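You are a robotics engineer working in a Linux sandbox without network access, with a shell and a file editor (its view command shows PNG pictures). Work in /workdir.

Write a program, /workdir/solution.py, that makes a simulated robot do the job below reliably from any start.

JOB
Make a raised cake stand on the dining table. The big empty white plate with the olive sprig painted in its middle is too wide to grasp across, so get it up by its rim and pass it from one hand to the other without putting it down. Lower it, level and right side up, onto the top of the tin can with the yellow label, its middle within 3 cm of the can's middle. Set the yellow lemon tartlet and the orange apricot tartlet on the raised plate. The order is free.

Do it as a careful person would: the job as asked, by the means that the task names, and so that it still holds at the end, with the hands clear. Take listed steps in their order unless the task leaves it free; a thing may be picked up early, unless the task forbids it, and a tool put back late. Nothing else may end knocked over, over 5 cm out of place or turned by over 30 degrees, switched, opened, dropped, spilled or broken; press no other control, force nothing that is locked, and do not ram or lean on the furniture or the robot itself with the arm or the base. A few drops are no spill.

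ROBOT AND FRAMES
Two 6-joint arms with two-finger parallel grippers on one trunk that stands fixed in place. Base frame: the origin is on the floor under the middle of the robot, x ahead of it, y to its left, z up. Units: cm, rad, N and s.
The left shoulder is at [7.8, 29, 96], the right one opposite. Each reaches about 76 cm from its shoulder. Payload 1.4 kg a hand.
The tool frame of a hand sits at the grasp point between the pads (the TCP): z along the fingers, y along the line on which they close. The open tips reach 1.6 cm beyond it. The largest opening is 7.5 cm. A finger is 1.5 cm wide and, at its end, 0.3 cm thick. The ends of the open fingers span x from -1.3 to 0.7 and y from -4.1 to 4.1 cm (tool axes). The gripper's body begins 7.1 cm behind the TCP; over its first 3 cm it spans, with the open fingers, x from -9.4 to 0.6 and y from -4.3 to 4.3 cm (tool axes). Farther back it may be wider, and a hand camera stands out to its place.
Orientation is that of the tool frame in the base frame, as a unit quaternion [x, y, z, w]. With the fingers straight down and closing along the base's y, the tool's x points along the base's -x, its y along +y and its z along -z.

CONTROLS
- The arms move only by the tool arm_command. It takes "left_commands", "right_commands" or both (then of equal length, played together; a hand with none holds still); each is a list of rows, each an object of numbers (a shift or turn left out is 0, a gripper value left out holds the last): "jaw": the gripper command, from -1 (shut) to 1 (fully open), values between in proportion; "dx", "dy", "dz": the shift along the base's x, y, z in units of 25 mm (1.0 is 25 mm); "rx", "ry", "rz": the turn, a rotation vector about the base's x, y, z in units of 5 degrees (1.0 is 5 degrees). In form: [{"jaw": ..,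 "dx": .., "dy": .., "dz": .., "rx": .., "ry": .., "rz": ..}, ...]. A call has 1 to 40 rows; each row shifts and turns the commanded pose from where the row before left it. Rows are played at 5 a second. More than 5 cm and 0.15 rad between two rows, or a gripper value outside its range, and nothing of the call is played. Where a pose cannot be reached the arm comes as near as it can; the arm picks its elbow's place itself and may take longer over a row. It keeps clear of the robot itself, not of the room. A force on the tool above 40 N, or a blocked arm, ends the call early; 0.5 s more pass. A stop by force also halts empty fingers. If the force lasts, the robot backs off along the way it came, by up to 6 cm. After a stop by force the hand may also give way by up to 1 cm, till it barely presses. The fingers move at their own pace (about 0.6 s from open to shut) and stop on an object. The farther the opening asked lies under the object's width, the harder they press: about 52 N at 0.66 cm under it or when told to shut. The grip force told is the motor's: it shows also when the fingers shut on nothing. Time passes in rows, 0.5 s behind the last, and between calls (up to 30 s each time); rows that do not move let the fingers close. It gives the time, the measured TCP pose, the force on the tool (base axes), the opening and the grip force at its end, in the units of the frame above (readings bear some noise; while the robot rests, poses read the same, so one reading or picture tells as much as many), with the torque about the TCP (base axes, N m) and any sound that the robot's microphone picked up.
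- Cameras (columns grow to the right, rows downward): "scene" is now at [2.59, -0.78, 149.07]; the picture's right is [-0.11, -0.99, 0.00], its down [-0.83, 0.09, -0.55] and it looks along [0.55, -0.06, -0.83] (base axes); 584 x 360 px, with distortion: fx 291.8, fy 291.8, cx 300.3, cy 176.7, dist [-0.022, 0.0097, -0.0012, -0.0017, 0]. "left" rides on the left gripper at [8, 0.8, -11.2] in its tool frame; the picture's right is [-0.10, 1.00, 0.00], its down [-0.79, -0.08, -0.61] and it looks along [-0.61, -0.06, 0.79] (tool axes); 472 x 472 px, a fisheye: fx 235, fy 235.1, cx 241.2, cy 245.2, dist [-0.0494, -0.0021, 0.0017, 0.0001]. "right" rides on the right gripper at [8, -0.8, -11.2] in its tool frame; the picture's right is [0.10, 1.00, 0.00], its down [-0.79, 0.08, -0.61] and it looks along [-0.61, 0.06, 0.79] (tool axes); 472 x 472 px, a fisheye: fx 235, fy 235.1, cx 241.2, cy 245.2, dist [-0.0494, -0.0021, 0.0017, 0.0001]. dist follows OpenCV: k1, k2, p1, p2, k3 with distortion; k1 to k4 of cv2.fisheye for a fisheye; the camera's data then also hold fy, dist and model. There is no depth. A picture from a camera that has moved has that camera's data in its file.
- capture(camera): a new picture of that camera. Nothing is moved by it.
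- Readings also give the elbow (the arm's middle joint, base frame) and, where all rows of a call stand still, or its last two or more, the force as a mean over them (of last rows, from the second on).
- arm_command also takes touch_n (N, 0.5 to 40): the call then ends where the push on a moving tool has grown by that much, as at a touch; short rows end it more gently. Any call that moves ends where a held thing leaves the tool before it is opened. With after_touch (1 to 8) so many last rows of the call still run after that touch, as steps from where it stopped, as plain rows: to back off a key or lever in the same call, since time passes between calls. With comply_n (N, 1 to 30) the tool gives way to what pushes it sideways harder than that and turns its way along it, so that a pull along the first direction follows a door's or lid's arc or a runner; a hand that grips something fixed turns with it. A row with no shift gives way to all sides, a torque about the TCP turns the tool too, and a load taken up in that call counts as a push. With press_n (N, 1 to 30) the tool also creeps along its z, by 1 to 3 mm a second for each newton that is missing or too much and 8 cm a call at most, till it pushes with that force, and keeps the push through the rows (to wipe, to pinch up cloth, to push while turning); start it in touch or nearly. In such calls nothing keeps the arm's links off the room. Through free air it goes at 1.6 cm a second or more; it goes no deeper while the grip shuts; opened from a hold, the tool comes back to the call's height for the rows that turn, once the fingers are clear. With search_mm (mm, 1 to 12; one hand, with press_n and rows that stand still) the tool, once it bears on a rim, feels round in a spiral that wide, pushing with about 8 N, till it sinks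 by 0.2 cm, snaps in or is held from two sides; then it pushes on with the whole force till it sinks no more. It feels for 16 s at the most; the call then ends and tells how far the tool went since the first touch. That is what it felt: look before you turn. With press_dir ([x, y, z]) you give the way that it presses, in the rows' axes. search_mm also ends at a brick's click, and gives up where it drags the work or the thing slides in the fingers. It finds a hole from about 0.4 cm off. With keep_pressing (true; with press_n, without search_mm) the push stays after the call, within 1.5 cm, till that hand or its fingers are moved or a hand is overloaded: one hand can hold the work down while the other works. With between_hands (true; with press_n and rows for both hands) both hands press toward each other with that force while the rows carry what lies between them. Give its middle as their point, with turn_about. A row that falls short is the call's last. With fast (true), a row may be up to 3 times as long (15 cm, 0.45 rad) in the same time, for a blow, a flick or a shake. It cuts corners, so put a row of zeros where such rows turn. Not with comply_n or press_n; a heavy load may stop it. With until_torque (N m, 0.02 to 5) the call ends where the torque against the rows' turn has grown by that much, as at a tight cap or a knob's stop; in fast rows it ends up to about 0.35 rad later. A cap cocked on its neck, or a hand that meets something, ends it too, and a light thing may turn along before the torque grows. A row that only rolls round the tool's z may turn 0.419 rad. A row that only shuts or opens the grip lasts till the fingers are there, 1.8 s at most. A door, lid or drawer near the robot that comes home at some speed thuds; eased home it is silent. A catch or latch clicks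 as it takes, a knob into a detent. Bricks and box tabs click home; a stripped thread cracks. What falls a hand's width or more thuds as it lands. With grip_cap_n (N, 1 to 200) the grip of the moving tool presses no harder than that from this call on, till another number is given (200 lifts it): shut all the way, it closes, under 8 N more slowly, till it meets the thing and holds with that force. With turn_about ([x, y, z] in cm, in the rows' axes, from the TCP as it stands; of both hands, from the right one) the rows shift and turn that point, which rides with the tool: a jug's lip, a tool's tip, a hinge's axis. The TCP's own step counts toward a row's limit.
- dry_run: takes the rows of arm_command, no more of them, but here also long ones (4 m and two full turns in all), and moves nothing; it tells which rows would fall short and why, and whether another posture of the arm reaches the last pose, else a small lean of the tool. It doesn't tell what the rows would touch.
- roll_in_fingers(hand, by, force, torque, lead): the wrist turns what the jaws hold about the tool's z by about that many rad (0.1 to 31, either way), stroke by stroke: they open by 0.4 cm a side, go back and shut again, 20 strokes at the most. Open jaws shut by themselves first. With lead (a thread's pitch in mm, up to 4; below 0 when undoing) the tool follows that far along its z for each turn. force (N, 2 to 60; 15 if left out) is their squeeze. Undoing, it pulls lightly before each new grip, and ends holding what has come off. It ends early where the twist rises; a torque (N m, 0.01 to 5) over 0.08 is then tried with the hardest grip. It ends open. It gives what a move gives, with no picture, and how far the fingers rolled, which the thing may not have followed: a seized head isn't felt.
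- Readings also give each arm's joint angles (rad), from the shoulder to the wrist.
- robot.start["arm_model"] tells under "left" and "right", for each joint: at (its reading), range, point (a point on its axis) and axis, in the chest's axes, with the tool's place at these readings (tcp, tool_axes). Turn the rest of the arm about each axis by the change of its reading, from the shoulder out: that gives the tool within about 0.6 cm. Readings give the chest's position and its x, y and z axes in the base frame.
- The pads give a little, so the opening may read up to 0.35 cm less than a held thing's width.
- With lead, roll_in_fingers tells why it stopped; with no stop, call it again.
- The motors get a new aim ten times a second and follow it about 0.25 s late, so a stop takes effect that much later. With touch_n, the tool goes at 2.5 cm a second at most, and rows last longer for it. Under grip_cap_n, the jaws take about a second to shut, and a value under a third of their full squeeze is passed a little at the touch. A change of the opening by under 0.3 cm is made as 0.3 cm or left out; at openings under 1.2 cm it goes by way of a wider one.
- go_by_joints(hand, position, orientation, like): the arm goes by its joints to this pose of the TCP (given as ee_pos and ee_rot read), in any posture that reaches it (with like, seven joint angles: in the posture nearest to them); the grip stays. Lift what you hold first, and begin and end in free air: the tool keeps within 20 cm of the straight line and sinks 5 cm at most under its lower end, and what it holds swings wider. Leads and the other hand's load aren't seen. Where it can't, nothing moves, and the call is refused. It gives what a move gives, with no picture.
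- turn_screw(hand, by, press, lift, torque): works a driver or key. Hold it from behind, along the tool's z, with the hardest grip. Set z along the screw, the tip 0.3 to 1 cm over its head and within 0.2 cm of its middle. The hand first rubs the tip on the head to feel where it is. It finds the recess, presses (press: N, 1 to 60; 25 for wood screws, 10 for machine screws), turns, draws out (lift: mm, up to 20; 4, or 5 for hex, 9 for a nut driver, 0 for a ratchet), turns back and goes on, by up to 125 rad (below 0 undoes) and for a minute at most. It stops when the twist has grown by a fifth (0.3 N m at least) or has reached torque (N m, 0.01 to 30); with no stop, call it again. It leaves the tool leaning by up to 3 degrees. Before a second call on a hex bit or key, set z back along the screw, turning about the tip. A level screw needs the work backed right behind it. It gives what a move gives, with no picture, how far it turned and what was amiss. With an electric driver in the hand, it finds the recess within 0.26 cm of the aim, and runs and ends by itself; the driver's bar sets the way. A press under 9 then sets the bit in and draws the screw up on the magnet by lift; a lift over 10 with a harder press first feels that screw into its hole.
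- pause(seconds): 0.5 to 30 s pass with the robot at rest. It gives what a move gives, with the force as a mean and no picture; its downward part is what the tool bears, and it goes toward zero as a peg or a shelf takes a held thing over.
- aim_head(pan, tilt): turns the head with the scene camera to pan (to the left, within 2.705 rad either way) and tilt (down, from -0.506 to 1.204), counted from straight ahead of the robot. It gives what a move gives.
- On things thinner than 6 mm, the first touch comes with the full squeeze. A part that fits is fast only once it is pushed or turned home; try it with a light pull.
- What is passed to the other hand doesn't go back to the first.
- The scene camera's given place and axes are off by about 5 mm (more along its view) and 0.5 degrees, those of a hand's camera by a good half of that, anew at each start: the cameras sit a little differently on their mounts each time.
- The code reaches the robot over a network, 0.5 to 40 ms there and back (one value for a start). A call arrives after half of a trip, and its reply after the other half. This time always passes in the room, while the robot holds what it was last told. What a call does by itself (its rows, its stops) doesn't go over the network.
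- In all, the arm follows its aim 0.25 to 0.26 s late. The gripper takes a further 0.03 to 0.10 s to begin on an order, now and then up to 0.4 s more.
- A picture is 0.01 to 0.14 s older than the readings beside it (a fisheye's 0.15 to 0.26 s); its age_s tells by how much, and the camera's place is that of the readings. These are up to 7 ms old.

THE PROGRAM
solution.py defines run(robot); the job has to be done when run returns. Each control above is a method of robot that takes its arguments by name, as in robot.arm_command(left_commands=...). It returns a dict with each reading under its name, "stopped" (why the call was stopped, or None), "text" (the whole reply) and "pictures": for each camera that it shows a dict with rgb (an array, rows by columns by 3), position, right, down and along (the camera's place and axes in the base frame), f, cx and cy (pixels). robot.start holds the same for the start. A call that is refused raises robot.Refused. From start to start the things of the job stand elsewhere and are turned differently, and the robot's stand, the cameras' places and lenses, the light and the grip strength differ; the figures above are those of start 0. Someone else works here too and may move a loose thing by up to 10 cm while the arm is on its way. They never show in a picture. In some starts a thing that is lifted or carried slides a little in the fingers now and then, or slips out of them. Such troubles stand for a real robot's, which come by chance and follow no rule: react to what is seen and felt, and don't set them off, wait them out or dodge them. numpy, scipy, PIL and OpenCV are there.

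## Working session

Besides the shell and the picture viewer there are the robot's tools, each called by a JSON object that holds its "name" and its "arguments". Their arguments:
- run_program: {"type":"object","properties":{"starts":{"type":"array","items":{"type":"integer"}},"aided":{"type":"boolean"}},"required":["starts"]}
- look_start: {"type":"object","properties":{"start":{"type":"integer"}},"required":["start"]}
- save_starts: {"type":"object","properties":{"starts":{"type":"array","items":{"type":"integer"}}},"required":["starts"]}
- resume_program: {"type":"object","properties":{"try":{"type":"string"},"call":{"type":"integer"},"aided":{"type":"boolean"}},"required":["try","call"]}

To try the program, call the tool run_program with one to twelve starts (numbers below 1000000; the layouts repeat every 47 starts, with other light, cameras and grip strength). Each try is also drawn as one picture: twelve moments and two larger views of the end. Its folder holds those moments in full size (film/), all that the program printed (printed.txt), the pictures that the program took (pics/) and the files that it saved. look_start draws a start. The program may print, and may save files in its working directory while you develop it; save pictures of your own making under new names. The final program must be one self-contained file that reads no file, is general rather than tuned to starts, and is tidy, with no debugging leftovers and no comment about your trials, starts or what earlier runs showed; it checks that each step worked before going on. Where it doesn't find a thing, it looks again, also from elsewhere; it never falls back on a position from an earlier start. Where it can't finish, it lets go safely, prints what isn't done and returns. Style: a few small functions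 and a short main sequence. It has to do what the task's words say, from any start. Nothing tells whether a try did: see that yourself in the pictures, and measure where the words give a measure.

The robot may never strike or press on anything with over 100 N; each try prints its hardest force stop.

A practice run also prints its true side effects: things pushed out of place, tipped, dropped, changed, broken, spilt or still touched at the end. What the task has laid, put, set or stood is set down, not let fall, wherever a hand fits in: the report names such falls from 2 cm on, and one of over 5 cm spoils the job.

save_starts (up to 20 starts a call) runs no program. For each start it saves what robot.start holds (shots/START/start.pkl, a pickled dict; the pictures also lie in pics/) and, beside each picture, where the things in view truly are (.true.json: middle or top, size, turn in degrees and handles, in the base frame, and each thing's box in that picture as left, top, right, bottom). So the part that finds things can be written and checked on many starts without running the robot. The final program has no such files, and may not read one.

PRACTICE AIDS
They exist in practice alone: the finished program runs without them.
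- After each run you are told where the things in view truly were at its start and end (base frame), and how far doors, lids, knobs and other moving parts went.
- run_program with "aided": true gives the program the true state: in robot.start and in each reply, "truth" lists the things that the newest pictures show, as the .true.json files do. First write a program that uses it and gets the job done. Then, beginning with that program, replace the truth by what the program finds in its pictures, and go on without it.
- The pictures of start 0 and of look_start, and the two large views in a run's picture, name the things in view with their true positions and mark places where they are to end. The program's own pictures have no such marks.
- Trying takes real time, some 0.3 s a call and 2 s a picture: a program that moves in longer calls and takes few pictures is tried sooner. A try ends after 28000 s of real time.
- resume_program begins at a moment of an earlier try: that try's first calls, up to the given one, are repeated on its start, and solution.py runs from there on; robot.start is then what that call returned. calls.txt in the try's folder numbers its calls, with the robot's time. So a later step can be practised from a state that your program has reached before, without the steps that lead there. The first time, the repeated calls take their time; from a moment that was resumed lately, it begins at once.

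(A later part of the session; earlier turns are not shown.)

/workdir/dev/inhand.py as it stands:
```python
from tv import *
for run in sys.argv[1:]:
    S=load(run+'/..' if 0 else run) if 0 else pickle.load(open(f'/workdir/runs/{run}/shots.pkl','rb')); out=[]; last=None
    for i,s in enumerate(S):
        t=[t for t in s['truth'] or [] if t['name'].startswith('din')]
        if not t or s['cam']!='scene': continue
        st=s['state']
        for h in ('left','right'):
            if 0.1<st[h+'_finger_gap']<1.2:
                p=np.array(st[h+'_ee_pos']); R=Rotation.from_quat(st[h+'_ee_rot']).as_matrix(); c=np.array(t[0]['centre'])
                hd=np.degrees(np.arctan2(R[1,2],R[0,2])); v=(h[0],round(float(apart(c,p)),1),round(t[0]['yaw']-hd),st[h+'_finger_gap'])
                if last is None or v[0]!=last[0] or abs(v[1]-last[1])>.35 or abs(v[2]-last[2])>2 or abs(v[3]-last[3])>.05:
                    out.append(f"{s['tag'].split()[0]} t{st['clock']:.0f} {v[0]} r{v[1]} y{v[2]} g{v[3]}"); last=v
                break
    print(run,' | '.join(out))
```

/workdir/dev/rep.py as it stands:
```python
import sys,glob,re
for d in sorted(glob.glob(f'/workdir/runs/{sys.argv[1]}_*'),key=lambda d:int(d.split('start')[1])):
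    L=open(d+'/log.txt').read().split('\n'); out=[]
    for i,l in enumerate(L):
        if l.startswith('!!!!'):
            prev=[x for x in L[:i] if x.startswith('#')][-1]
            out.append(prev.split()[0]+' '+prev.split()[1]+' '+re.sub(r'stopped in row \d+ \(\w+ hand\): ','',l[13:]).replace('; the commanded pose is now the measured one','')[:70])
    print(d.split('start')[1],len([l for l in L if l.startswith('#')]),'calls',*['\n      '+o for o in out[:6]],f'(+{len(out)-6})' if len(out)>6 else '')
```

```bash
cd /workdir; python3 dev/rep.py 023; cat runs/023_start0/log.txt | cut -c1-190
```

```text
0 120 calls 
3 123 calls 
4 124 calls 
6 138 calls 
8 118 calls 
19 126 calls 
#2 withdraw:796<clear_hands:805 t3 l [ 29.9  14.9 102.7] [-117   90 -117] F[-2  0 -2] g7.49 0N 
#3 withdraw:798<clear_hands:805 t9 l [ 22.2  49.3 102.2] [30 80  0] F[2 1 1] g7.49 0N 
#4 withdraw:798<clear_hands:805 t11 r [ 22.  -49.  101.8] [-32  81  -2] F[ 2 -2  1] g7.49 0N 
#6 search:535<lift_plate:656 PIC0 scene [din [ 52.2 -34.7  76.5] 0] [can [ 62.4 -13.1  76.5] 0] [lem [47.2 20.  76.5] 0] [apr [70.9 23.1 76.5] 0]
      fit plate [ 51.5 -34.7  76.8] ax[ 0.7 -0.4] q1.00
      fit can [ 61.7 -13.2  76.8] ax[0. 0.] q0.73
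#7 scoop:613<lift_plate:659 t17 r [ 37.6 -43.6  86.3] [31 20 87] F[-1  0  2] g3.02 0N 
#8 scoop:615<lift_plate:659 PIC1 right
      fit plate [ 52.  -35.1  76.7] ax[-1.4  2.9] q0.93
      fit plate [ 52.  -35.1  76.7] ax[-1.4  2.9] q0.93
#9 scoop:616<lift_plate:659 t19 r [ 38.7 -42.8  82.1] [31 18 84] F[-2  0  2] g3.02 0N 
#10 scoop:616<lift_plate:659 t20 r [ 38.7 -42.9  81.8] [30 19 83] F[-1  2  2] g3.02 0N 
#11 scoop:615<lift_plate:659 PIC2 right
      fit plate [ 52.  -34.7  76.6] ax[-1.4  3.1] q0.89
      fit plate [ 52.  -34.7  76.6] ax[-1.4  3.1] q0.89
#12 scoop:616<lift_plate:659 t22 r [ 39.3 -42.3  79.5] [31 19 83] F[-2  0  3] g3.02 0N 
#13 scoop:617<lift_plate:659 PIC3 right
      fit plate [ 52.  -34.8  76.7] ax[-1.3  2.9] q0.90
      fit plate [ 52.  -34.8  76.7] ax[-1.3  2.8] q0.91
#14 scoop:618<lift_plate:659 t24 r [ 42.9 -40.1  79.1] [30 21 85] F[-4  0  2] g3.02 1N 
#15 scoop:619<lift_plate:659 t26 r [ 43.2 -40.   78.8] [31 19 84] F[-3  0  6] g3.02 0N 
#16 scoop:621<lift_plate:659 PIC4 right [din [ 52.3 -34.7  76.5] 0]
      fit plate [ 52.2 -34.3  76.7] ax[-1.4  3.1] q0.88
      fit plate [ 52.2 -34.3  76.7] ax[-1.4  3. ] q0.88
#17 scoop:624<lift_plate:659 t28 r [ 44.1 -39.4  78.8] [30 19 84] F[-5 -2  4] g3.02 0N 
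#18 scoop:621<lift_plate:659 PIC5 right [din [ 52.7 -34.5  76.5] 0]
      fit plate [ 52.3 -34.3  76.8] ax[-1.2  2.9] q0.82
      fit plate [ 52.3 -34.3  76.8] ax[-1.2  2.9] q0.83
#19 pinch:603<scoop:627 t30 r [ 44.5 -39.3  79.2] [31 18 83] F[-2 -1  2] g0.32 52N 
#20 hoist:647<lift_plate:660 t33 r [ 43.2 -39.5  83.2] [30 15 86] F[ 2 -1 -8] g0.32 52N 
#21 carry:589<hoist:649 PIC6 scene [din [ 52.3 -34.5  81.1] 5]
      fit plate [ 51.6 -34.5  81.3] ax[ 5.8 -0.7] q0.92
#22 carry:596<hoist:649 t36 r [ 42.2 -38.7  95.4] [21 11 80] F[ 2 -2 -7] g0.32 52N 
#23 carry:597<hoist:649 PIC7 scene [din [ 51.8 -35.3  94. ] 3]
      fit plate [ 51.3 -35.4  94.1] ax[-0.3  2.3] q0.92
#24 carry:596<hoist:649 t38 r [ 42.4 -38.2  94.9] [22 11 83] F[-2  0 -3] g0.32 52N 
#25 carry:597<hoist:649 PIC8 scene [din [ 52.  -34.7  93.6] 0]
      fit plate [ 51.4 -34.7  93.8] ax[ 0.5 -0.3] q0.92
#26 serve:778 PIC9 scene
      fit plate [ 51.4 -34.8  93.8] ax[ 0.5 -0.3] q0.92
      on plate [] [0.06, 0.05, 0.03]
#27 tartlets_on_table:716<spot_tartlet:725 PIC10 scene
      fit plate [ 51.4 -34.8  93.7] ax[ 0.5 -0.3] q0.93
      fit can [ 61.8 -13.3  76.8] ax[0. 0.] q0.72
#28 pick_tartlet:744<serve:781 PIC11 scene
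      fit plate [ 51.4 -34.7  93.8] ax[ 0.6 -0.3] q0.92
#29 pick_tartlet:746<serve:781 t44 l [41.  21.2 96.8] [-14  44   0] F[2 0 0] g7.49 0N 
#30 pick_tartlet:748<serve:781 t46 l [43.3 21.  90.4] [-14  43   0] F[ 0 -1  2] g7.49 0N 
#31 pick_tartlet:748<serve:781 t47 l [43.3 21.  89.5] [-14  44   0] F[-1  0  2] g7.49 0N 
#32 pick_tartlet:749<serve:781 PIC12 left
      fit lemon [48.1 19.4 77.4] ax[0. 0.] q0.83
#33 pick_tartlet:748<serve:781 t49 l [45.8 20.1 84. ] [-14  45   0] F[-4  2  1] g7.49 0N 
#34 pick_tartlet:748<serve:781 t50 l [46.5 19.9 84.6] [-14  43   0] F[-1  1  2] g7.49 0N 
#35 pick_tartlet:749<serve:781 PIC13 left
      fit lemon [47.7 19.4 77.3] ax[0. 0.] q0.72
#36 pick_tartlet:753<serve:781 t52 l [47.3 19.5 79.2] [-14  44   0] F[-3  2  1] g7.49 0N 
#37 pick_tartlet:754<serve:781 t57 l [47.5 19.4 79.3] [-14  44   0] F[-1  1  1] g4.36 6N 
#38 pick_tartlet:758<serve:781 t61 l [42.1 20.8 95.2] [-14  45   0] F[ 2  1 -4] g4.36 6N 
#39 place_tartlet:764<serve:782 t63 l [ 41.4  13.3 104.5] [-38  43   0] F[-3  2 -2] g4.36 4N 
#40 carry:589<place_tartlet:765 PIC14 scene [lem [ 41.3  14.1 101.5] 6]
      fit plate [ 51.4 -34.7  93.8] ax[ 0.6 -0.4] q0.93
#41 carry:596<place_tartlet:765 t69 r [ 46.8 -14.1  95.4] [59  6 83] F[-4  0 -3] g0.32 52N 
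#42 carry:597<place_tartlet:765 PIC15 scene [din [52.4 -5.9 94.8] 5]
      fit plate [52.1 -6.  94.8] ax[-1.7 -4.2] q0.93
#43 carry:596<place_tartlet:765 t70 r [ 46.9 -14.1  94.1] [60 11 85] F[-1 -1 -9] g0.32 52N 
#44 carry:597<place_tartlet:765 PIC16 scene [din [52.2 -5.8 92.6] 2]
      fit plate [51.9 -5.9 92.6] ax[ 2.2 -0.6] q0.93
#45 carry:596<place_tartlet:765 t72 r [ 47.  -14.   95.4] [59 10 82] F[ 2 -1 -8] g0.32 52N 
#46 carry:597<place_tartlet:765 PIC17 scene [din [52.5 -5.7 93.9] 1]
      fit plate [52.  -5.9 94.1] ax[-0.3  0.6] q0.93
#47 place_tartlet:766<serve:782 PIC18 scene
      on plate [] [0.06, 0.04, 0.03]
#48 place_tartlet:768<serve:782 t75 l [ 51.1   0.3 104.9] [-39  44   0] F[-5  5 -4] g4.36 4N 
#49 place_tartlet:769<serve:782 PIC19 left [lem [ 51.1   1.1 101.8] 5]
      fit plate [53.1 -6.9 95.6] ax[-1.4  3.8] q0.85
      fit plate [53.  -6.8 95.2] ax[-0.5  2. ] q0.61
#50 place_tartlet:770<serve:782 t76 l [ 53.4  -1.9 100.7] [-38  45   0] F[-5  4 -2] g4.36 4N 
#51 place_tartlet:771<serve:782 t79 l [54.4 -2.7 98.4] [-38  43   0] F[ 5 -3  3] g4.36 4N 
#52 place_tartlet:771<serve:782 t80 l [54.6 -2.8 97.6] [-38  43   0] F[ 7 -4  2] g4.36 5N 
#53 withdraw:791<place_tartlet:772 t82 l [54.3 -2.6 97.3] [-38  44   0] F[ 0 -1  0] g5.87 0N 
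#54 withdraw:796<place_tartlet:772 t84 l [ 52.8  -1.4 102.8] [-38  45   0] F[ 1  0 -1] g5.87 0N 
#55 withdraw:798<place_tartlet:772 t91 l [ 21.8  49.  103. ] [30 79  1] F[-1 -1  0] g5.87 0N 
#56 serve:778 PIC20 scene [din [52.6 -5.8 93.5] 1] [lem [54.5 -1.9 94.3] 1]
      fit plate [52.2 -5.9 93.5] ax[0.6 0.9] q0.93
      on plate ['lemon'] [0.47, 0.04, 0.02]
#57 serve:778 PIC21 scene
      fit plate [52.2 -5.9 93.6] ax[0.6 0.9] q0.93
      on plate ['lemon'] [0.47, 0.05, 0.02]
#58 tartlets_on_table:716<spot_tartlet:725 PIC22 scene
      fit plate [52.2 -5.9 93.5] ax[0.6 0.9] q0.93
      fit can [70.3 35.7 76.8] ax[0. 0.] q0.14
      fit can [90.8 20.3 76.8] ax[0. 0.] q0.25
      fit can [97.2 27.  76.8] ax[0. 0.] q0.10
      fit can [70.8 -6.  76.8] ax[0. 0.] q0.00
      fit can [ 21.4 -39.   76.8] ax[0. 0.] q0.28
      fit can [61.5  3.2 76.8] ax[0. 0.] q0.17
#59 pick_tartlet:744<serve:781 PIC23 scene
      fit plate [52.2 -5.9 93.6] ax[0.6 0.9] q0.93
#60 pick_tartlet:746<serve:781 t98 l [64.9 24.  98.4] [-6 44  0] F[-7  1 -2] g7.49 0N 
#61 pick_tartlet:748<serve:781 t100 l [67.3 23.7 91.1] [-6 44  0] F[-2  1  2] g7.49 0N 
#62 pick_tartlet:748<serve:781 t102 l [67.1 23.5 90.2] [-6 44  0] F[2 0 2] g7.49 0N 
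#63 pick_tartlet:749<serve:781 PIC24 left
      fit apricot [71.9 22.8 77.3] ax[0. 0.] q0.76
#64 pick_tartlet:748<serve:781 t103 l [70.2 23.  85.9] [-6 43  0] F[-9  1  0] g7.49 0N 
#65 pick_tartlet:748<serve:781 t104 l [70.  23.  85.2] [-6 45  0] F[-8  2  0] g7.49 0N 
#66 pick_tartlet:749<serve:781 PIC25 left
      fit apricot [71.6 23.  77.3] ax[0. 0.] q0.78
#67 pick_tartlet:753<serve:781 t107 l [71.1 22.9 80.3] [-6 44  0] F[-4  0  1] g7.49 0N 
#68 pick_tartlet:754<serve:781 t112 l [71.2 22.9 80.4] [-6 44  0] F[-8  2  2] g4.03 2N 
#69 pick_tartlet:758<serve:781 t115 l [66.  23.4 95.1] [-6 46  0] F[-1  1 -2] g4.03 2N 
#70 place_tartlet:764<serve:782 t119 l [ 41.5  13.3 104.8] [-38  43   0] F[2 0 0] g4.03 2N 
#71 carry:589<place_tartlet:765 PIC26 scene [apr [ 41.6  14.  100.8] 2]
      fit plate [52.1 -5.9 93.6] ax[0.7 0.8] q0.93
#72 place_tartlet:766<serve:782 PIC27 scene
      on plate ['lemon'] [0.51, 0.05, 0.02]
#73 place_tartlet:768<serve:782 t122 l [ 45.5  -4.6 105.9] [-39  43   0] F[-4  4 -3] g4.03 2N 
#74 place_tartlet:768<serve:782 t123 l [ 45.5  -4.8 105.4] [-38  44   0] F[-2  3 -2] g4.03 2N 
#75 place_tartlet:769<serve:782 PIC28 left [apr [ 45.6  -4.  101.2] 1]
      fit plate [52.9 -7.  94.9] ax[0.  4.7] q0.83
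      fit plate [61.  -6.3 90.2] ax[-7.3 11.1] q0.46
#76 place_tartlet:770<serve:782 t125 l [ 47.5  -6.6 101. ] [-38  45   0] F[-3  4 -2] g4.03 2N 
#77 place_tartlet:770<serve:782 t126 l [ 47.7  -6.8 101.3] [-38  44   0] F[-3  3 -2] g4.03 2N 
#78 place_tartlet:771<serve:782 t128 l [48.2 -7.4 99.5] [-38  43   0] F[0 1 1] g4.03 2N 
#79 place_tartlet:771<serve:782 t130 l [48.3 -7.4 98.6] [-38  44   0] F[-2  0  1] g4.03 2N 
#80 withdraw:791<place_tartlet:772 t132 l [48.3 -7.4 98.5] [-38  44   0] F[-2  2  0] g5.8 0N 
#81 withdraw:796<place_tartlet:772 t134 l [ 47.1  -6.3 102.2] [-38  45   0] F[ 0  0 -2] g5.8 0N 
#82 withdraw:798<place_tartlet:772 t141 l [ 21.9  48.9 103. ] [31 79  2] F[1 0 1] g5.8 0N 
#83 serve:778 PIC29 scene [apr [48.4 -6.5 94.4] 1]
      fit plate [52.1 -5.9 93.7] ax[0.6 0.9] q0.93
      on plate ['lemon', 'apricot'] [0.46, 0.23, 0.04]
#84 carry:589<hand_over:670 PIC30 scene
      fit plate [52.1 -5.9 93.7] ax[0.6 1. ] q0.94
#85 take_rim:632<hand_over:670 t148 l [ 45.5  11.2 107.9] [-67  11 -91] F[-1  1  0] g5.36 0N 
#86 take_rim:634<hand_over:670 PIC31 left
      fit plate [52.2 -6.1 94.9] ax[-0.2  2.1] q0.81
      fit plate [52.2 -6.1 95. ] ax[-0.2  2.1] q0.82
#87 take_rim:635<hand_over:670 t150 l [ 46.1   9.2 104.5] [-68  10 -91] F[0 1 3] g5.36 0N 
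#88 take_rim:634<hand_over:670 PIC32 left
      fit plate [52.2 -6.1 94.8] ax[-0.2  2.4] q0.61
      fit plate [52.2 -6.1 94.7] ax[-0.2  2.4] q0.61
#89 take_rim:635<hand_over:670 t152 l [ 46.1   9.  101.3] [-69  10 -91] F[0 2 1] g5.36 0N 
#90 take_rim:636<hand_over:670 PIC33 left
      fit plate [52.6 -6.7 94.7] ax[-0.6  2.8] q0.50
      fit plate [52.4 -6.1 94.8] ax[-0.5  2.3] q0.51
#91 take_rim:637<hand_over:670 t154 l [46.7  8.2 96.3] [-68  10 -91] F[0 1 2] g5.36 0N 
#92 take_rim:638<hand_over:670 t157 l [48.6  2.8 95.2] [-68  10 -91] F[-5  2  2] g5.36 0N 
#93 take_rim:638<hand_over:670 t158 l [48.7  2.7 95.3] [-68  10 -91] F[-3  2  0] g5.36 0N 
#94 pinch:603<take_rim:639 t160 l [48.8  2.6 95.4] [-68  10 -90] F[-2  2  1] g0.36 52N 
#95 hand_over:671 PIC34 scene [din [52.6 -5.8 93.4] 1] [lem [54.5 -1.9 94.2] 1] [apr [48.4 -6.4 94.3] 1]
      fit plate [52.1 -5.9 93.6] ax[0.6 1.2] q0.86
#96 hand_over:673 t162 l [48.7  2.5 95.6] [-69   9 -90] F[-4  2 -4] g0.36 52N 
#97 hand_over:675 PIC35 scene [din [52.5 -5.9 93.5] 1] [lem [54.4 -2.1 94.3] 1] [apr [48.3 -6.6 94.4] 1]
      fit plate [52.  -6.1 93.6] ax[0.6 1.3] q0.84
#98 withdraw:793<hand_over:677 t166 r [ 46.9 -14.   95.8] [58 11 81] F[ 2  1 -2] g4.97 0N 
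#99 withdraw:794<hand_over:677 t168 r [ 42.9 -20.6  97.8] [58 10 80] F[ 3  0 -2] g4.97 0N 
#100 withdraw:796<hand_over:677 t170 r [ 41.7 -22.  103.3] [59 11 81] F[ 0  1 -2] g4.97 0N 
#101 withdraw:798<hand_over:677 t176 r [ 22.  -49.  102.5] [-26  80   2] F[ 0  0 -1] g4.97 0N 
#102 carry:589<lower_onto_can:690 PIC36 scene [din [52.9 -5.8 92.7] 2] [lem [54.8 -2.  93.6] 2] [apr [48.8 -6.6 93.8] 2]
      fit plate [52.4 -6.  92.9] ax[ 2.4 -0.1] q0.93
#103 carry:596<lower_onto_can:690 t179 l [58.5 -4.8 95.3] [-67  10 -89] F[-8  2 -4] g0.36 52N 
#104 carry:597<lower_onto_can:690 PIC37 scene [din [ 62.5 -13.1  92.4] 1] [lem [64.3 -9.3 93.4] 1] [apr [ 58.3 -14.   93.3] 1]
      fit plate [ 62.  -13.3  92.5] ax[ 0.6 -1.3] q0.92
#105 carry:596<lower_onto_can:690 t180 l [58.6 -4.8 95.4] [-66  10 -90] F[ 6 -2 -6] g0.36 52N 
#106 carry:597<lower_onto_can:690 PIC38 scene [din [ 62.6 -13.2  92.5] 1] [lem [64.4 -9.3 93.4] 1] [apr [ 58.5 -14.1  93.4] 1]
      fit plate [ 62.  -13.3  92.7] ax[ 1.  -0.8] q0.88
#107 carry:596<lower_onto_can:690 t182 l [58.3 -4.7 95.1] [-66  10 -90] F[ 8 -3 -8] g0.36 52N 
#108 carry:597<lower_onto_can:690 PIC39 scene [din [ 62.4 -13.1  92.1] 1] [lem [64.2 -9.2 93. ] 1] [apr [ 58.2 -14.   93. ] 1]
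      fit plate [ 61.7 -13.2  92.3] ax[ 1.5 -0.8] q0.91
#109 carry:589<lower_onto_can:691 PIC40 scene
      fit plate [ 61.7 -13.2  92.3] ax[ 1.5 -0.8] q0.91
#110 carry:596<lower_onto_can:691 t183 l [58.1 -4.7 95. ] [-66   7 -88] F[ 4 -1 -6] g0.36 53N 
#111 carry:597<lower_onto_can:691 PIC41 scene [din [ 62.3 -13.   92.6] 3] [lem [64.  -9.1 93.5] 3] [apr [ 58.  -13.8  93.4] 3]
      fit plate [ 61.7 -13.1  92.9] ax[-1.7  1. ] q0.88
#112 carry:596<lower_onto_can:691 t185 l [58.1 -4.7 93.6] [-66   8 -89] F[-6  2 -6] g0.36 52N 
#113 carry:597<lower_onto_can:691 PIC42 scene [din [ 62.2 -13.1  91. ] 1] [lem [64.  -9.2 91.9] 1] [apr [ 58.  -13.9  91.8] 1]
      fit plate [ 61.7 -13.3  91.1] ax[-0.4  0.1] q0.91
#114 can_is_below:684<lower_onto_can:692 PIC43 left
      fit can [ 62.2 -13.9  78.7] ax[-2.4  3.2] q0.59
#115 lower_onto_can:693<set_on_can:705 t187 l [58.1 -4.7 90.7] [-66   9 -89] F[-5  2 -4] g0.36 52N 
#116 can_is_below:684<lower_onto_can:694 PIC44 left [din [ 62.2 -13.1  88. ] 0] [lem [64.  -9.2 88.9] 0] [apr [ 58.  -13.9  88.9] 0]
      fit can [ 62.2 -13.7  79.3] ax[-1.9  2.9] q0.52
#117 set_on_can:706 t190 l [57.8 -4.6 90.5] [-66   9 -89] F[ 6 -3  0] g0.36 52N 
#118 withdraw:793<set_on_can:707 t193 l [57.5 -4.6 90.8] [-67   8 -89] F[ 0  0 -2] g5.04 0N 
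#119 withdraw:794<set_on_can:707 t195 l [54.5  2.4 92. ] [-67   8 -89] F[ 5 -1 -3] g5.04 0N 
#120 withdraw:796<set_on_can:707 t198 l [ 52.9   5.8 103.8] [-67   8 -89] F[-2 -1 -2] g5.04 0N 
#121 withdraw:798<set_on_can:707 t206 l [ 22.2  49.2 102.9] [28 80 -1] F[1 0 1] g5.04 0N 
#122 shortcomings:823 PIC45 scene [din [ 62.  -12.9  88. ] 0] [lem [63.7 -9.  88.9] 0] [apr [ 57.8 -13.8  88.9] 0]
      fit plate [ 61.3 -13.   88.2] ax[ 0.4 -0.1] q0.99
      on plate ['lemon', 'apricot'] [0.38, 0.22, 0.02]
      on plate ['lemon', 'apricot'] [0.38, 0.22, 0.02]
```

View /workdir/runs/023_start0/film.png

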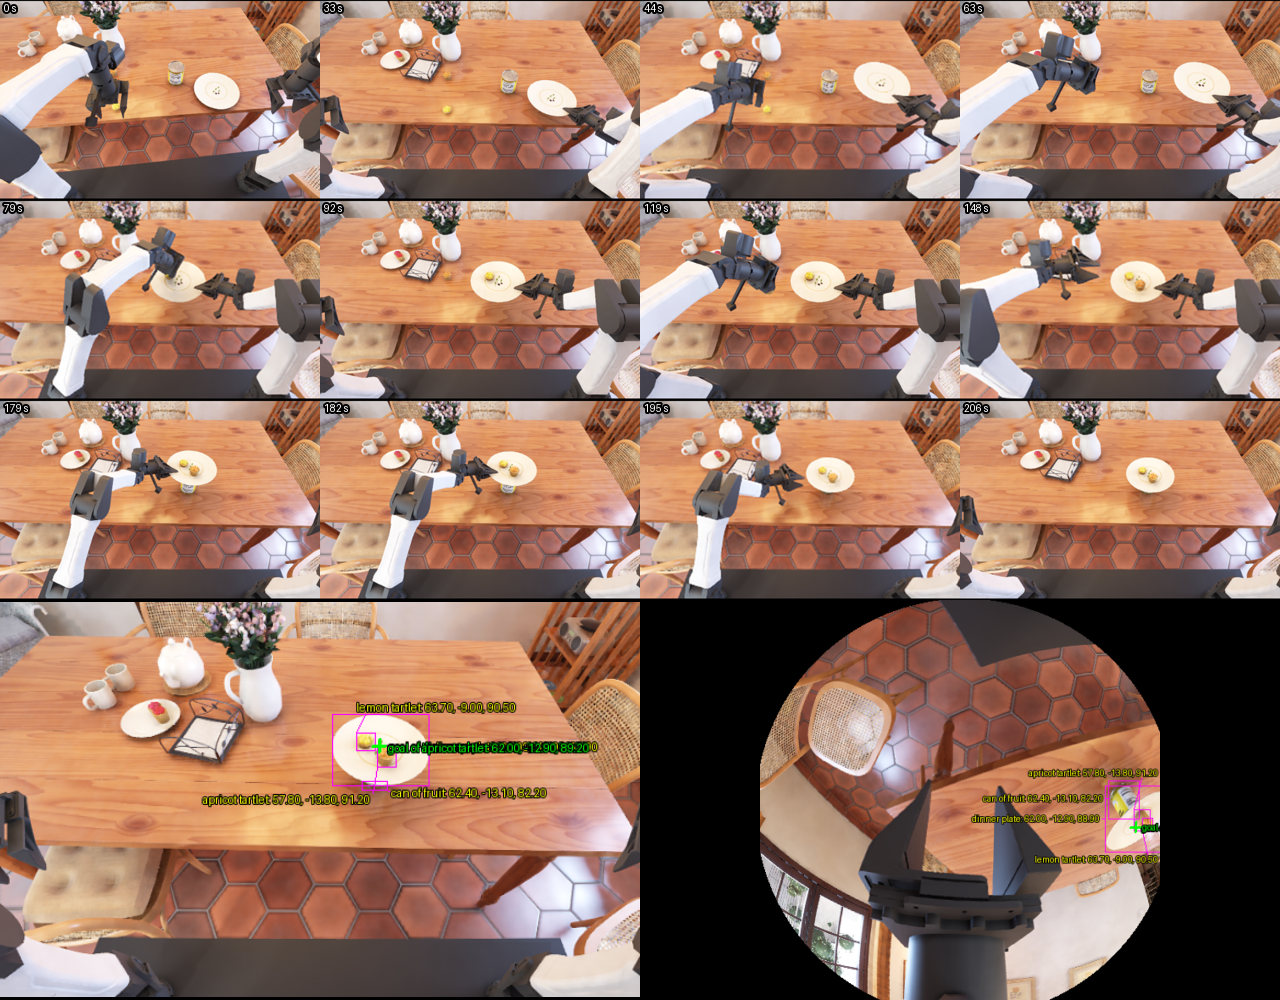

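```bash
cd /workdir && for d in runs/023_*; do echo $d; grep -E "pick_tartlet:75[48]|place_tartlet:771" $d/log.txt | awk '{print $2, $(NF-1), $NF}' | tr '\n' ';' | sed 's/<serve:78[0-9]//g; s/_tartlet//g'; echo; done; for d in runs/023_*; do echo $d; grep -h NOTE $d/log.txt | cut -c1-330 | head -5; done; python3 dev/inhand.py 023_start0 | head -20
```

```text
runs/023_start0
pick:754 g4.36 6N;pick:758 g4.36 6N;place:771 g4.36 4N;place:771 g4.36 5N;pick:754 g4.03 2N;pick:758 g4.03 2N;place:771 g4.03 2N;place:771 g4.03 2N;
runs/023_start19
pick:754 g4.32 6N;pick:758 g4.32 6N;place:771 g4.32 6N;place:771 g4.35 6N;pick:754 g3.87 3N;pick:758 g3.87 3N;place:771 g3.87 2N;
runs/023_start3
pick:754 g4.29 5N;pick:758 g4.29 5N;place:771 g4.29 4N;place:771 g4.29 4N;pick:754 g4.03 1N;pick:758 g4.03 2N;place:771 g4.01 2N;place:771 g4.03 2N;
runs/023_start4
pick:754 g4.32 5N;pick:758 g4.32 6N;place:771 g4.32 5N;pick:754 g3.79 4N;pick:758 g3.79 4N;place:771 g3.79 3N;place:771 g3.79 4N;
runs/023_start6
pick:754 g4.25 3N;pick:758 g4.25 4N;place:771 g4.25 3N;place:771 g4.25 4N;pick:754 g4.0 2N;pick:758 g4.0 2N;place:771 g4.0 2N;place:771 g4.0 2N;
runs/023_start8
pick:754 g4.31 5N;pick:758 g4.31 6N;place:771 g4.31 5N;pick:754 g3.79 4N;pick:758 g3.79 4N;place:771 g3.79 5N;place:771 g3.79 4N;
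runs/023_start0
runs/023_start19
runs/023_start3
runs/023_start4
runs/023_start6
runs/023_start8
#115 withdraw:793<set_on_can:707 t188 l [54.5  1.7 89. ] [-62  12 -94] F[0 0 0] g1.15 0N  NOTE left hand out of reach, approached as far as the arm can: row 1 (row 1: the arm can't take that pose from this posture; short by 0.0 cm and 0.052 rad)
023_start0 #21 t33 r r10.4 y-114 g0.32 | #42 t69 r r9.9 y-114 g0.32 | #95 t160 l r9.3 y13 g0.36
```

{"name": "run_program", "arguments": {"starts": [12,24,27,28,29,31,33,45], "aided": true}}

```text
start 12: the program ran to its end; ended at 230 s after 136 calls; force stops 0; side effects: none; picture: runs/024_start12/film.png
truly, at the start (base frame, cm): dinner plate middle [53.7, -33.1, 77.4], turned 164.0 degrees; can of fruit middle [79.5, -12.0, 82.2], turned -172.0 degrees; lemon tartlet middle [49.6, 11.7, 78.1], turned 35.0 degrees; apricot tartlet middle [71.5, 9.8, 78.8], turned 26.0 degrees
truly, at the end (base frame, cm): dinner plate middle [77.9, -11.3, 88.9], turned -132.0 degrees; can of fruit middle [79.5, -12.0, 82.2], turned -172.0 degrees; lemon tartlet middle [76.4, -7.2, 90.5], turned 63.0 degrees; apricot tartlet middle [74.9, -14.7, 91.2], turned 50.0 degrees
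Done.

start 24: the program ran to its end; ended at 208 s after 123 calls; force stops 0; side effects: none; picture: runs/024_start24/film.png
truly, at the start (base frame, cm): dinner plate middle [55.1, -26.2, 77.4], turned -38.0 degrees; can of fruit middle [80.2, 6.8, 82.2], turned 160.0 degrees; lemon tartlet middle [57.9, 22.4, 78.1], turned 60.0 degrees; apricot tartlet middle [63.9, 31.1, 78.8], turned -136.0 degrees
truly, at the end (base frame, cm): dinner plate middle [80.1, 7.2, 88.9], turned 8.0 degrees; can of fruit middle [80.2, 6.8, 82.2], turned 160.0 degrees; lemon tartlet middle [79.5, 11.3, 90.5], turned 59.0 degrees; apricot tartlet middle [79.7, 2.4, 91.2], turned -146.0 degrees
Done.

start 27: the program ran to its end; ended at 380 s after 223 calls; force stops 0; side effects: none; picture: runs/024_start27/film.png
truly, at the start (base frame, cm): dinner plate middle [56.8, -39.4, 77.4], turned 2.0 degrees; can of fruit middle [59.6, 6.2, 82.2], turned 78.0 degrees; lemon tartlet middle [59.6, 23.0, 78.1], turned 159.0 degrees; apricot tartlet middle [80.4, 11.7, 78.8], turned 74.0 degrees
truly, at the end (base frame, cm): dinner plate middle [59.4, 6.4, 88.9], turned 55.0 degrees; can of fruit middle [59.6, 6.2, 82.2], turned 78.0 degrees; lemon tartlet middle [58.0, 11.6, 90.5], turned 152.0 degrees; apricot tartlet middle [80.4, 11.7, 78.8], turned 74.0 degrees
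Not done: the apricot tartlet is not on the plate

start 28: the program ran to its end; ended at 258 s after 147 calls; force stops 0; side effects: none; picture: runs/024_start28/film.png
truly, at the start (base frame, cm): dinner plate middle [54.6, -41.1, 77.4], turned -52.0 degrees; can of fruit middle [75.4, -14.9, 82.2], turned -79.0 degrees; lemon tartlet middle [49.1, 3.4, 78.1], turned -107.0 degrees; apricot tartlet middle [75.8, 11.1, 78.8], turned 51.0 degrees
truly, at the end (base frame, cm): dinner plate middle [74.5, -13.6, 88.9], turned 18.0 degrees; can of fruit middle [75.4, -14.9, 82.2], turned -79.0 degrees; lemon tartlet middle [72.5, -10.0, 90.5], turned -70.0 degrees; apricot tartlet middle [74.0, -18.1, 91.2], turned 61.0 degrees
Done.

start 29: the program ran to its end; ended at 251 s after 159 calls; force stops 0; side effects: none; picture: runs/024_start29/film.png
truly, at the start (base frame, cm): dinner plate middle [59.7, -23.2, 77.4], turned -47.0 degrees; can of fruit middle [56.0, 2.3, 82.2], turned 91.0 degrees; lemon tartlet middle [65.7, 6.7, 78.1], turned 128.0 degrees; apricot tartlet middle [58.9, 28.2, 78.8], turned -91.0 degrees
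truly, at the end (base frame, cm): dinner plate middle [54.7, 2.4, 88.9], turned -27.0 degrees; can of fruit middle [55.3, 2.6, 82.2], turned 94.0 degrees; lemon tartlet middle [55.6, 6.9, 90.5], turned 156.0 degrees; apricot tartlet middle [51.5, -0.6, 91.2], turned -123.0 degrees
Done.

start 31: the program ran to its end; ended at 309 s after 174 calls; force stops 0; side effects: none; picture: runs/024_start31/film.png
truly, at the start (base frame, cm): dinner plate middle [33.9, 0.8, 77.4], turned -148.0 degrees; can of fruit middle [55.9, -15.4, 82.2], turned -95.0 degrees; lemon tartlet middle [60.0, 25.8, 78.1], turned 156.0 degrees; apricot tartlet middle [58.8, 4.3, 78.8], turned 147.0 degrees
truly, at the end (base frame, cm): dinner plate middle [55.7, -15.4, 88.9], turned 161.0 degrees; can of fruit middle [55.9, -15.4, 82.2], turned -95.0 degrees; lemon tartlet middle [58.0, -11.9, 90.5], turned 111.0 degrees; apricot tartlet middle [51.5, -17.1, 91.2], turned 115.0 degrees
Done.

start 33: the program ran to its end; ended at 204 s after 121 calls; force stops 0; side effects: none; picture: runs/024_start33/film.png
truly, at the start (base frame, cm): dinner plate middle [56.1, -37.6, 77.4], turned 107.0 degrees; can of fruit middle [72.6, 0.9, 82.2], turned -176.0 degrees; lemon tartlet middle [53.1, 10.0, 78.1], turned -40.0 degrees; apricot tartlet middle [75.4, 11.8, 78.8], turned 47.0 degrees
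truly, at the end (base frame, cm): dinner plate middle [72.5, 1.2, 88.9], turned 157.0 degrees; can of fruit middle [72.6, 0.9, 82.2], turned -176.0 degrees; lemon tartlet middle [72.3, 6.0, 90.5], turned -31.0 degrees; apricot tartlet middle [70.6, -2.0, 91.2], turned 58.0 degrees
Done.

start 45: the program ran to its end; ended at 242 s after 148 calls; force stops 0; side effects: none; picture: runs/024_start45/film.png
truly, at the start (base frame, cm): dinner plate middle [47.5, -46.6, 77.4], turned -95.0 degrees; can of fruit middle [71.6, -2.8, 82.2], turned -164.0 degrees; lemon tartlet middle [49.3, 6.3, 78.1], turned 18.0 degrees; apricot tartlet middle [67.0, 22.3, 78.8], turned 162.0 degrees
truly, at the end (base frame, cm): dinner plate middle [69.7, -2.4, 88.9], turned -36.0 degrees; can of fruit middle [71.6, -2.8, 82.2], turned -164.0 degrees; lemon tartlet middle [68.4, 1.8, 90.5], turned 38.0 degrees; apricot tartlet middle [68.9, -6.7, 91.2], turned 159.0 degrees
Done.
```

```bash
cd /workdir && cp -r src dev/v2a; python3 dev/rep.py 024; for d in runs/024_*; do echo $d; grep -h NOTE $d/log.txt | sed 's/out of reach, approached as far as the arm can//' | cut -c1-260 | head -6; done;  for d in runs/023_* runs/024_*; do python3 dev/inhand.py $(basename $d); done
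```

```text
12 134 calls 
24 121 calls 
27 214 calls 
      #32 pick_tartlet:749<serve:781 the lemon tartlet is not where it was 
      #42 pick_tartlet:749<serve:781 the lemon tartlet is not where it was 
      #97 pick_tartlet:754<serve:781 the fingers missed the apricot tartlet 
      #115 pick_tartlet:754<serve:781 the fingers missed the apricot tartlet 
      #136 pick_tartlet:749<serve:781 the apricot tartlet is not where it was 
      #154 pick_tartlet:754<serve:781 the fingers missed the apricot tartlet (+1)
28 144 calls 
      #69 pick_tartlet:754<serve:781 the left arm the held thing left the tool 
29 156 calls 
      #40 pick_tartlet:749<serve:781 the lemon tartlet is not where it was 
31 170 calls 
      #40 pick_tartlet:754<serve:781 the fingers missed the lemon tartlet 
      #56 pick_tartlet:754<serve:781 the fingers missed the lemon tartlet 
33 119 calls 
45 146 calls 
runs/024_start12
runs/024_start24
runs/024_start27
#2 withdraw:796<clear_hands:805 t3 l [ 26.1   8.3 102.5] [161  90 162] F[1 0 1] g7.49 0N  NOTE left hand : row 3 (row 3: joint 4 at its end (1 is at the shoulder); short by 0.5 cm and 0.0 rad)
#89 pick_tartlet:748<serve:781 t144 l [72.9 14.5 97.3] [-14  31   0] F[1 0 1] g7.49 0N  NOTE left hand : row 2 (row 2: the arm is stretched; short by 0.9 cm and 0.0 rad)
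#90 pick_tartlet:748<serve:781 t144 l [73.3 14.5 96.5] [-14  31   0] F[-3  0  1] g7.49 0N  NOTE left hand : row 2 (row 2: the arm is stretched; short by 1.7 cm and 0.0 rad)
#92 pick_tartlet:748<serve:781 t146 l [75.1 14.2 88.3] [-13  32   0] F[-4  0  2] g7.49 0N  NOTE left hand : row 6 (row 6: the arm is stretched; short by 2.3 cm and 0.0 rad)
#93 pick_tartlet:748<serve:781 t147 l [75.3 14.3 87.2] [-13  32   0] F[-2  0  3] g7.49 0N  NOTE left hand : row 2 (row 2: the arm is stretched; short by 1.0 cm and 0.0 rad)
#95 pick_tartlet:753<serve:781 t148 l [75.8 14.1 87.3] [-13  30   0] F[-3  1  2] g7.49 0N  NOTE left hand : row 3 (row 3: the arm is stretched; short by 0.9 cm and 0.0 rad)
runs/024_start28
#2 withdraw:796<clear_hands:805 t3 l [ 26.4   4.3 101.8] [18 90 19] F[2 0 0] g7.51 0N  NOTE left hand : row 3 (row 3: joint 4 at its end (1 is at the shoulder); short by 1.0 cm and 0.0 rad)
#67 pick_tartlet:753<serve:781 t111 l [75.3 11.1 81.6] [-14  31   0] F[-4  2  2] g7.48 0N  NOTE left hand : row 4 (row 4: the arm is stretched; short by 0.7 cm and 0.0 rad)
#68 pick_tartlet:753<serve:781 t112 l [75.4 11.1 81.6] [-14  31   0] F[0 1 0] g7.48 0N  NOTE left hand : row 2 (row 2: the arm is stretched; short by 0.7 cm and 0.0 rad)
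#84 pick_tartlet:753<serve:781 t146 l [75.1 11.  80.3] [-14  32   0] F[-4  2  2] g7.48 0N  NOTE left hand : row 4 (row 4: the arm is stretched; short by 0.5 cm and 0.0 rad)
#85 pick_tartlet:753<serve:781 t147 l [75.3 10.9 80.8] [-14  31   0] F[-3  1  3] g7.48 0N  NOTE left hand : row 2 (row 2: the arm is stretched; short by 1.0 cm and 0.0 rad)
runs/024_start29
runs/024_start31
#4 withdraw:796<clear_hands:805 t10 r [ 30.7 -13.3 102.3] [-90  90 -90] F[-4 -3 -3] g7.49 0N  NOTE right hand : row 3 (row 3: joint 4 at its end (1 is at the shoulder); short by 0.7 cm and 0.0 rad)
runs/024_start33
#2 withdraw:796<clear_hands:805 t3 l [ 31.2  12.6 102.4] [-90  89 -90] F[-4  2 -4] g7.51 0N  NOTE left hand : row 3 (row 3: joint 4 at its end (1 is at the shoulder); short by 0.7 cm and 0.0 rad)
#68 pick_tartlet:753<serve:781 t108 l [75.2 11.9 81. ] [-26  31   0] F[-4  1  2] g7.51 0N  NOTE left hand : row 5 (row 5: the arm is stretched; short by 0.9 cm and 0.0 rad)
#69 pick_tartlet:753<serve:781 t108 l [74.9 11.9 80.1] [-26  32   0] F[ 0  0 -1] g7.51 0N  NOTE left hand : row 2 (row 2: the arm is stretched; short by 0.8 cm and 0.0 rad)
runs/024_start45
#2 withdraw:796<clear_hands:805 t3 l [ 26.1   9.  102.5] [169  89 169] F[-2  1 -3] g7.5 0N  NOTE left hand : row 3 (row 3: joint 4 at its end (1 is at the shoulder); short by 0.5 cm and 0.0 rad)
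#143 withdraw:793<set_on_can:707 t226 l [64.7  2.8 87.3] [-40  11 -89] F[0 0 0] g1.58 0N  NOTE left hand : row 1 (row 1: the arm can't take that pose from this posture; short by 0.0 cm and 0.07 rad)
023_start0 #21 t33 r r10.4 y-114 g0.32 | #42 t69 r r9.9 y-114 g0.32 | #95 t160 l r9.3 y13 g0.36
023_start19 #25 t43 r r9.4 y-21 g0.33 | #35 t55 r r10.0 y-21 g0.33 | #52 t87 r r9.6 y-23 g0.33 | #105 t179 l r9.7 y107 g0.39
023_start3 #22 t36 r r8.6 y-10 g0.34 | #24 t38 r r8.2 y-10 g0.34 | #42 t72 r r8.6 y-10 g0.34 | #96 t165 l r9.7 y111 g0.33 | #105 t186 l r10.8 y111 g0.32
023_start4 #20 t31 r r9.6 y56 g0.36 | #22 t35 r r10.0 y56 g0.36 | #43 t68 r r9.6 y55 g0.36 | #59 t92 r r10.0 y56 g0.36 | #77 t124 r r9.6 y55 g0.36 | #103 t167 l r8.6 y186 g0.34
023_start6 #18 t31 r r11.1 y0 g0.4 | #40 t64 r r11.5 y-1 g0.4 | #93 t153 l r9.0 y129 g0.87 | #102 t172 l r9.6 y128 g0.87 | #122 t189 l r9.8 y126 g0.34
023_start8 #21 t34 r r9.7 y53 g0.32 | #96 t160 l r9.8 y174 g0.35
024_start12 #21 t34 r r9.4 y130 g0.34 | #42 t69 r r9.9 y-230 g0.34 | #64 t100 r r10.1 y130 g0.34 | #81 t134 r r9.9 y-231 g0.34 | #106 t175 l r9.7 y-107 g0.41
024_start24 #21 t32 r r10.9 y-82 g0.34 | #44 t68 r r10.4 y-82 g0.34 | #96 t159 l r9.9 y47 g0.34
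024_start27 #21 t34 r r10.3 y-22 g0.31 | #198 t335 l r8.8 y98 g0.35 | #207 t355 l r8.4 y97 g0.35
024_start28 #20 t33 r r9.6 y-79 g0.35 | #22 t37 r r9.2 y-78 g0.35 | #117 t204 l r9.3 y42 g0.35 | #126 t226 l r8.6 y40 g0.35
024_start29 #20 t32 r r10.0 y-90 g0.32 | #114 t187 l r9.7 y34 g0.35 | #125 t207 l r10.5 y34 g0.32 | #141 t221 l r11.0 y33 g0.32 | #147 t228 l r10.5 y34 g0.32
024_start31 #23 t42 r r10.1 y-231 g0.34 | #25 t45 r r9.5 y-229 g0.34 | #65 t128 r r9.2 y131 g0.31 | #85 t162 r r9.8 y129 g0.31 | #108 t193 r r9.3 y130 g0.31 | #125 t225 r r9.8 y130 g0.31 | #151 t266 l r9.8 y245 g0.39
024_start33 #24 t37 r r10.0 y78 g0.41 | #43 t70 r r9.6 y78 g0.41 | #96 t159 l r8.5 y202 g0.35
024_start45 #22 t35 r r10.2 y-118 g0.32 | #96 t166 l r7.8 y4 g0.92 | #105 t187 l r7.3 y3 g0.88 | #125 t205 l r6.8 y4 g0.88 | #135 t216 l r7.3 y4 g0.88
```

```bash
cd /workdir && awk '/^#27 /,/^#76 /' runs/024_start31/log.txt | grep -v "fit plate" | cut -c1-170
```

```text
#27 carry:597<hoist:649 PIC8 scene [din [34.2  0.5 93.4] 1]
#28 serve:778 PIC9 scene
      on plate [] [0.32, 0.05, 0.05]
#29 tartlets_on_table:716<spot_tartlet:725 PIC10 scene
      fit can [87.9 18.2 77. ] ax[0. 0.] q0.17
      fit can [ 55.8 -14.7  77. ] ax[0. 0.] q0.81
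#30 pick_tartlet:744<serve:781 PIC11 scene
#31 pick_tartlet:746<serve:781 t53 l [54.3 26.6 97.1] [-4 44 -1] F[-5  0 -1] g7.49 0N 
#32 pick_tartlet:748<serve:781 t54 l [56.9 26.6 90.5] [-4 43  0] F[0 0 2] g7.49 0N 
#33 pick_tartlet:748<serve:781 t55 l [56.7 26.6 89.8] [-4 44  0] F[-2  0  0] g7.49 0N 
#34 pick_tartlet:749<serve:781 PIC12 left
      fit lemon [62.  25.3 76.4] ax[0. 0.] q0.56
#35 pick_tartlet:748<serve:781 t57 l [59.6 25.5 83. ] [-4 45  0] F[-5  0  2] g7.49 0N 
#36 pick_tartlet:748<serve:781 t58 l [60.4 25.4 83.6] [-4 44  0] F[-4  1  0] g7.49 0N 
#37 pick_tartlet:749<serve:781 PIC13 left
      fit lemon [64.  24.9 75.6] ax[0. 0.] q0.56
#38 pick_tartlet:753<serve:781 t61 l [63.6 25.  78.8] [-4 44  0] F[-10   2   6] g7.49 0N 
#39 pick_tartlet:753<serve:781 t62 l [63.6 25.  78.6] [-4 44  0] F[-16   4  13] g7.49 0N 
#40 pick_tartlet:754<serve:781 t70 l [64.4 24.2 78.7] [-5 43 -1] F[-10   0   9] g2.29 2N 
!!!! TROUBLE the fingers missed the lemon tartlet
#42 withdraw:791<clear_hands:805 t75 l [64.4 24.1 78.9] [-6 43 -2] F[0 0 1] g5.77 0N 
#43 withdraw:796<clear_hands:805 t80 l [ 56.3  25.4 100.1] [-3 46  0] F[ 1  0 -2] g5.77 0N 
#44 withdraw:798<clear_hands:805 t85 l [ 22.3  49.2 102.9] [31 79  2] F[2 1 2] g5.77 0N 
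#45 serve:778 PIC14 scene
      on plate [] [0.31, 0.05, 0.05]
#46 tartlets_on_table:716<spot_tartlet:725 PIC15 scene
      fit can [87.9 18.3 77. ] ax[0. 0.] q0.20
      fit can [ 55.8 -14.7  77. ] ax[0. 0.] q0.81
#47 pick_tartlet:744<serve:781 PIC16 scene
#48 pick_tartlet:746<serve:781 t91 l [54.2 26.7 97.4] [-4 44  0] F[-3  1  0] g7.46 0N 
#49 pick_tartlet:748<serve:781 t93 l [56.8 26.6 90.1] [-4 44  0] F[-2  0  1] g7.46 0N 
#50 pick_tartlet:749<serve:781 PIC17 left
      fit lemon [61.3 25.5 76.8] ax[0. 0.] q0.60
#51 pick_tartlet:748<serve:781 t94 l [59.3 25.7 83.4] [-4 45  0] F[-5  1  0] g7.46 0N 
#52 pick_tartlet:748<serve:781 t96 l [59.6 25.6 83.7] [-4 44  0] F[0 0 1] g7.46 0N 
#53 pick_tartlet:749<serve:781 PIC18 left
      fit lemon [64.4 24.7 75.6] ax[0. 0.] q0.58
#54 pick_tartlet:753<serve:781 t98 l [63.6 24.9 78.8] [-4 44  0] F[-10   1   6] g7.46 0N 
#55 pick_tartlet:753<serve:781 t100 l [63.9 24.8 78.7] [-4 44  0] F[-15   2  13] g7.44 0N 
#56 pick_tartlet:754<serve:781 t107 l [64.5 24.6 78.7] [-5 43 -1] F[-10   0  10] g5.33 2N 
!!!! TROUBLE the fingers missed the lemon tartlet
#58 withdraw:791<clear_hands:805 t112 l [64.5 24.6 78.9] [-5 43 -1] F[ 0 -1  1] g5.72 0N 
#59 withdraw:796<clear_hands:805 t116 l [ 56.6  25.2 100.2] [-4 45  0] F[ 0  0 -2] g5.72 0N 
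#60 withdraw:798<clear_hands:805 t121 l [ 22.2  49.  103.1] [32 79  2] F[2 2 3] g5.72 0N 
#61 serve:778 PIC19 scene
      on plate [] [0.31, 0.06, 0.05]
#62 tartlets_on_table:716<spot_tartlet:725 PIC20 scene
      fit can [87.9 18.2 77. ] ax[0. 0.] q0.21
      fit can [ 55.8 -14.7  77. ] ax[0. 0.] q0.81
#63 carry:589<spot_tartlet:727 PIC21 scene
#64 carry:596<spot_tartlet:727 t128 r [ 44.  -32.6  93.7] [20 15 87] F[-3  2 -3] g0.31 58N 
#65 carry:597<spot_tartlet:727 PIC22 scene [din [ 52.1 -28.2  93.3] 5]
#66 carry:596<spot_tartlet:727 t129 r [ 44.6 -33.   93.6] [19 14 91] F[-3  0 -4] g0.31 58N 
#67 carry:597<spot_tartlet:727 PIC23 scene [din [ 52.8 -29.   93.4] 1]
#68 tartlets_on_table:716<spot_tartlet:728 PIC24 scene
      fit can [ 55.9 -14.8  77. ] ax[0. 0.] q0.74
#69 spot_tartlet:733<pick_tartlet:742 t134 l [ 49.6  24.  100. ] [-35  50  -1] F[-5 -1 -2] g7.49 0N 
#70 spot_tartlet:734<pick_tartlet:742 PIC25 left
      fit lemon [61.8 24.9 76.6] ax[0. 0.] q0.93
#71 pick_tartlet:744<serve:781 PIC26 scene
#72 pick_tartlet:746<serve:781 t137 l [56.4 25.4 97.7] [-6 43  0] F[0 1 2] g7.49 0N 
#73 pick_tartlet:748<serve:781 t139 l [58.1 25.2 89.8] [-5 44  0] F[-2  0  2] g7.49 0N 
#74 pick_tartlet:749<serve:781 PIC27 left
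      fit lemon [61.8 25.2 76.4] ax[0. 0.] q0.56
#75 pick_tartlet:748<serve:781 t141 l [59.5 25.3 82.9] [-5 45  0] F[-4  0  2] g7.49 0N 
#76 pick_tartlet:748<serve:781 t142 l [60.  25.3 83.3] [-5 44  0] F[-6 -1  0] g7.49 0N 
```

```bash
cd /workdir && awk '/^#24 /,/^#55 /' runs/024_start27/log.txt | grep -v "fit plate" | cut -c1-170
```

```text
#24 carry:596<hoist:649 t39 r [ 46.8 -41.7  96.3] [10 11 92] F[-1  1 -2] g0.31 60N 
#25 carry:597<hoist:649 PIC8 scene [din [ 56.6 -39.3  94.4] 1]
#26 serve:778 PIC9 scene
      on plate [] [0.05, 0.03, 0.02]
#27 tartlets_on_table:716<spot_tartlet:725 PIC10 scene
      fit can [59.   6.6 77.7] ax[0. 0.] q0.79
#28 pick_tartlet:744<serve:781 PIC11 scene
#29 pick_tartlet:746<serve:781 t45 l [53.8 24.2 97.9] [-8 44  0] F[-3  0  0] g7.49 0N 
#30 pick_tartlet:748<serve:781 t47 l [56.2 23.6 91. ] [-7 43  0] F[-1  0  2] g7.49 0N 
#31 pick_tartlet:748<serve:781 t48 l [55.9 23.7 90.4] [-7 44  0] F[1 1 2] g7.49 0N 
#32 pick_tartlet:749<serve:781 PIC12 left
!!!! TROUBLE the lemon tartlet is not where it was
#34 withdraw:796<clear_hands:805 t52 l [ 51.7  24.2 103.5] [-7 45  0] F[ 0  0 -2] g7.49 0N 
#35 withdraw:798<clear_hands:805 t57 l [ 21.8  49.  102.9] [33 79  3] F[ 1 -1  0] g7.49 0N 
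#36 serve:778 PIC13 scene
      on plate [] [0.05, 0.03, 0.02]
#37 tartlets_on_table:716<spot_tartlet:725 PIC14 scene
      fit can [59.1  6.6 77.7] ax[0. 0.] q0.81
#38 pick_tartlet:744<serve:781 PIC15 scene
#39 pick_tartlet:746<serve:781 t63 l [53.7 23.8 97.8] [-8 44  0] F[-3  1  0] g7.49 0N 
#40 pick_tartlet:748<serve:781 t64 l [56.4 23.6 91. ] [-8 43  0] F[0 0 2] g7.49 0N 
#41 pick_tartlet:748<serve:781 t65 l [55.9 23.6 90.3] [-7 44  0] F[-2  1  0] g7.49 0N 
#42 pick_tartlet:749<serve:781 PIC16 left
!!!! TROUBLE the lemon tartlet is not where it was
#44 withdraw:796<clear_hands:805 t70 l [ 51.7  24.3 103.4] [-7 45  0] F[ 0  0 -2] g7.49 0N 
#45 withdraw:798<clear_hands:805 t75 l [ 21.7  48.9 102.8] [32 80  2] F[-2 -2 -3] g7.49 0N 
#46 serve:778 PIC17 scene
      on plate [] [0.05, 0.03, 0.03]
#47 tartlets_on_table:716<spot_tartlet:725 PIC18 scene
      fit can [59.   6.6 77.7] ax[0. 0.] q0.80
#48 carry:589<spot_tartlet:727 PIC19 scene
#49 carry:596<spot_tartlet:727 t78 r [ 44.7 -33.   94.9] [22 10 95] F[ 2 -2 -6] g0.31 60N 
#50 carry:597<spot_tartlet:727 PIC20 scene [din [ 54.  -28.7  93.1] 2]
#51 carry:596<spot_tartlet:727 t79 r [ 44.1 -32.7  95.7] [23 11 93] F[ 2 -1 -8] g0.31 60N 
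#52 carry:597<spot_tartlet:727 PIC21 scene [din [ 53.3 -28.   93.9] 1]
#53 tartlets_on_table:716<spot_tartlet:728 PIC22 scene
      fit can [59.   6.6 77.7] ax[0. 0.] q0.78
#54 spot_tartlet:733<pick_tartlet:742 t84 l [ 49.8  24.3 100.7] [-35  50   0] F[-4  0 -1] g7.49 0N 
#55 spot_tartlet:734<pick_tartlet:742 PIC23 left
```

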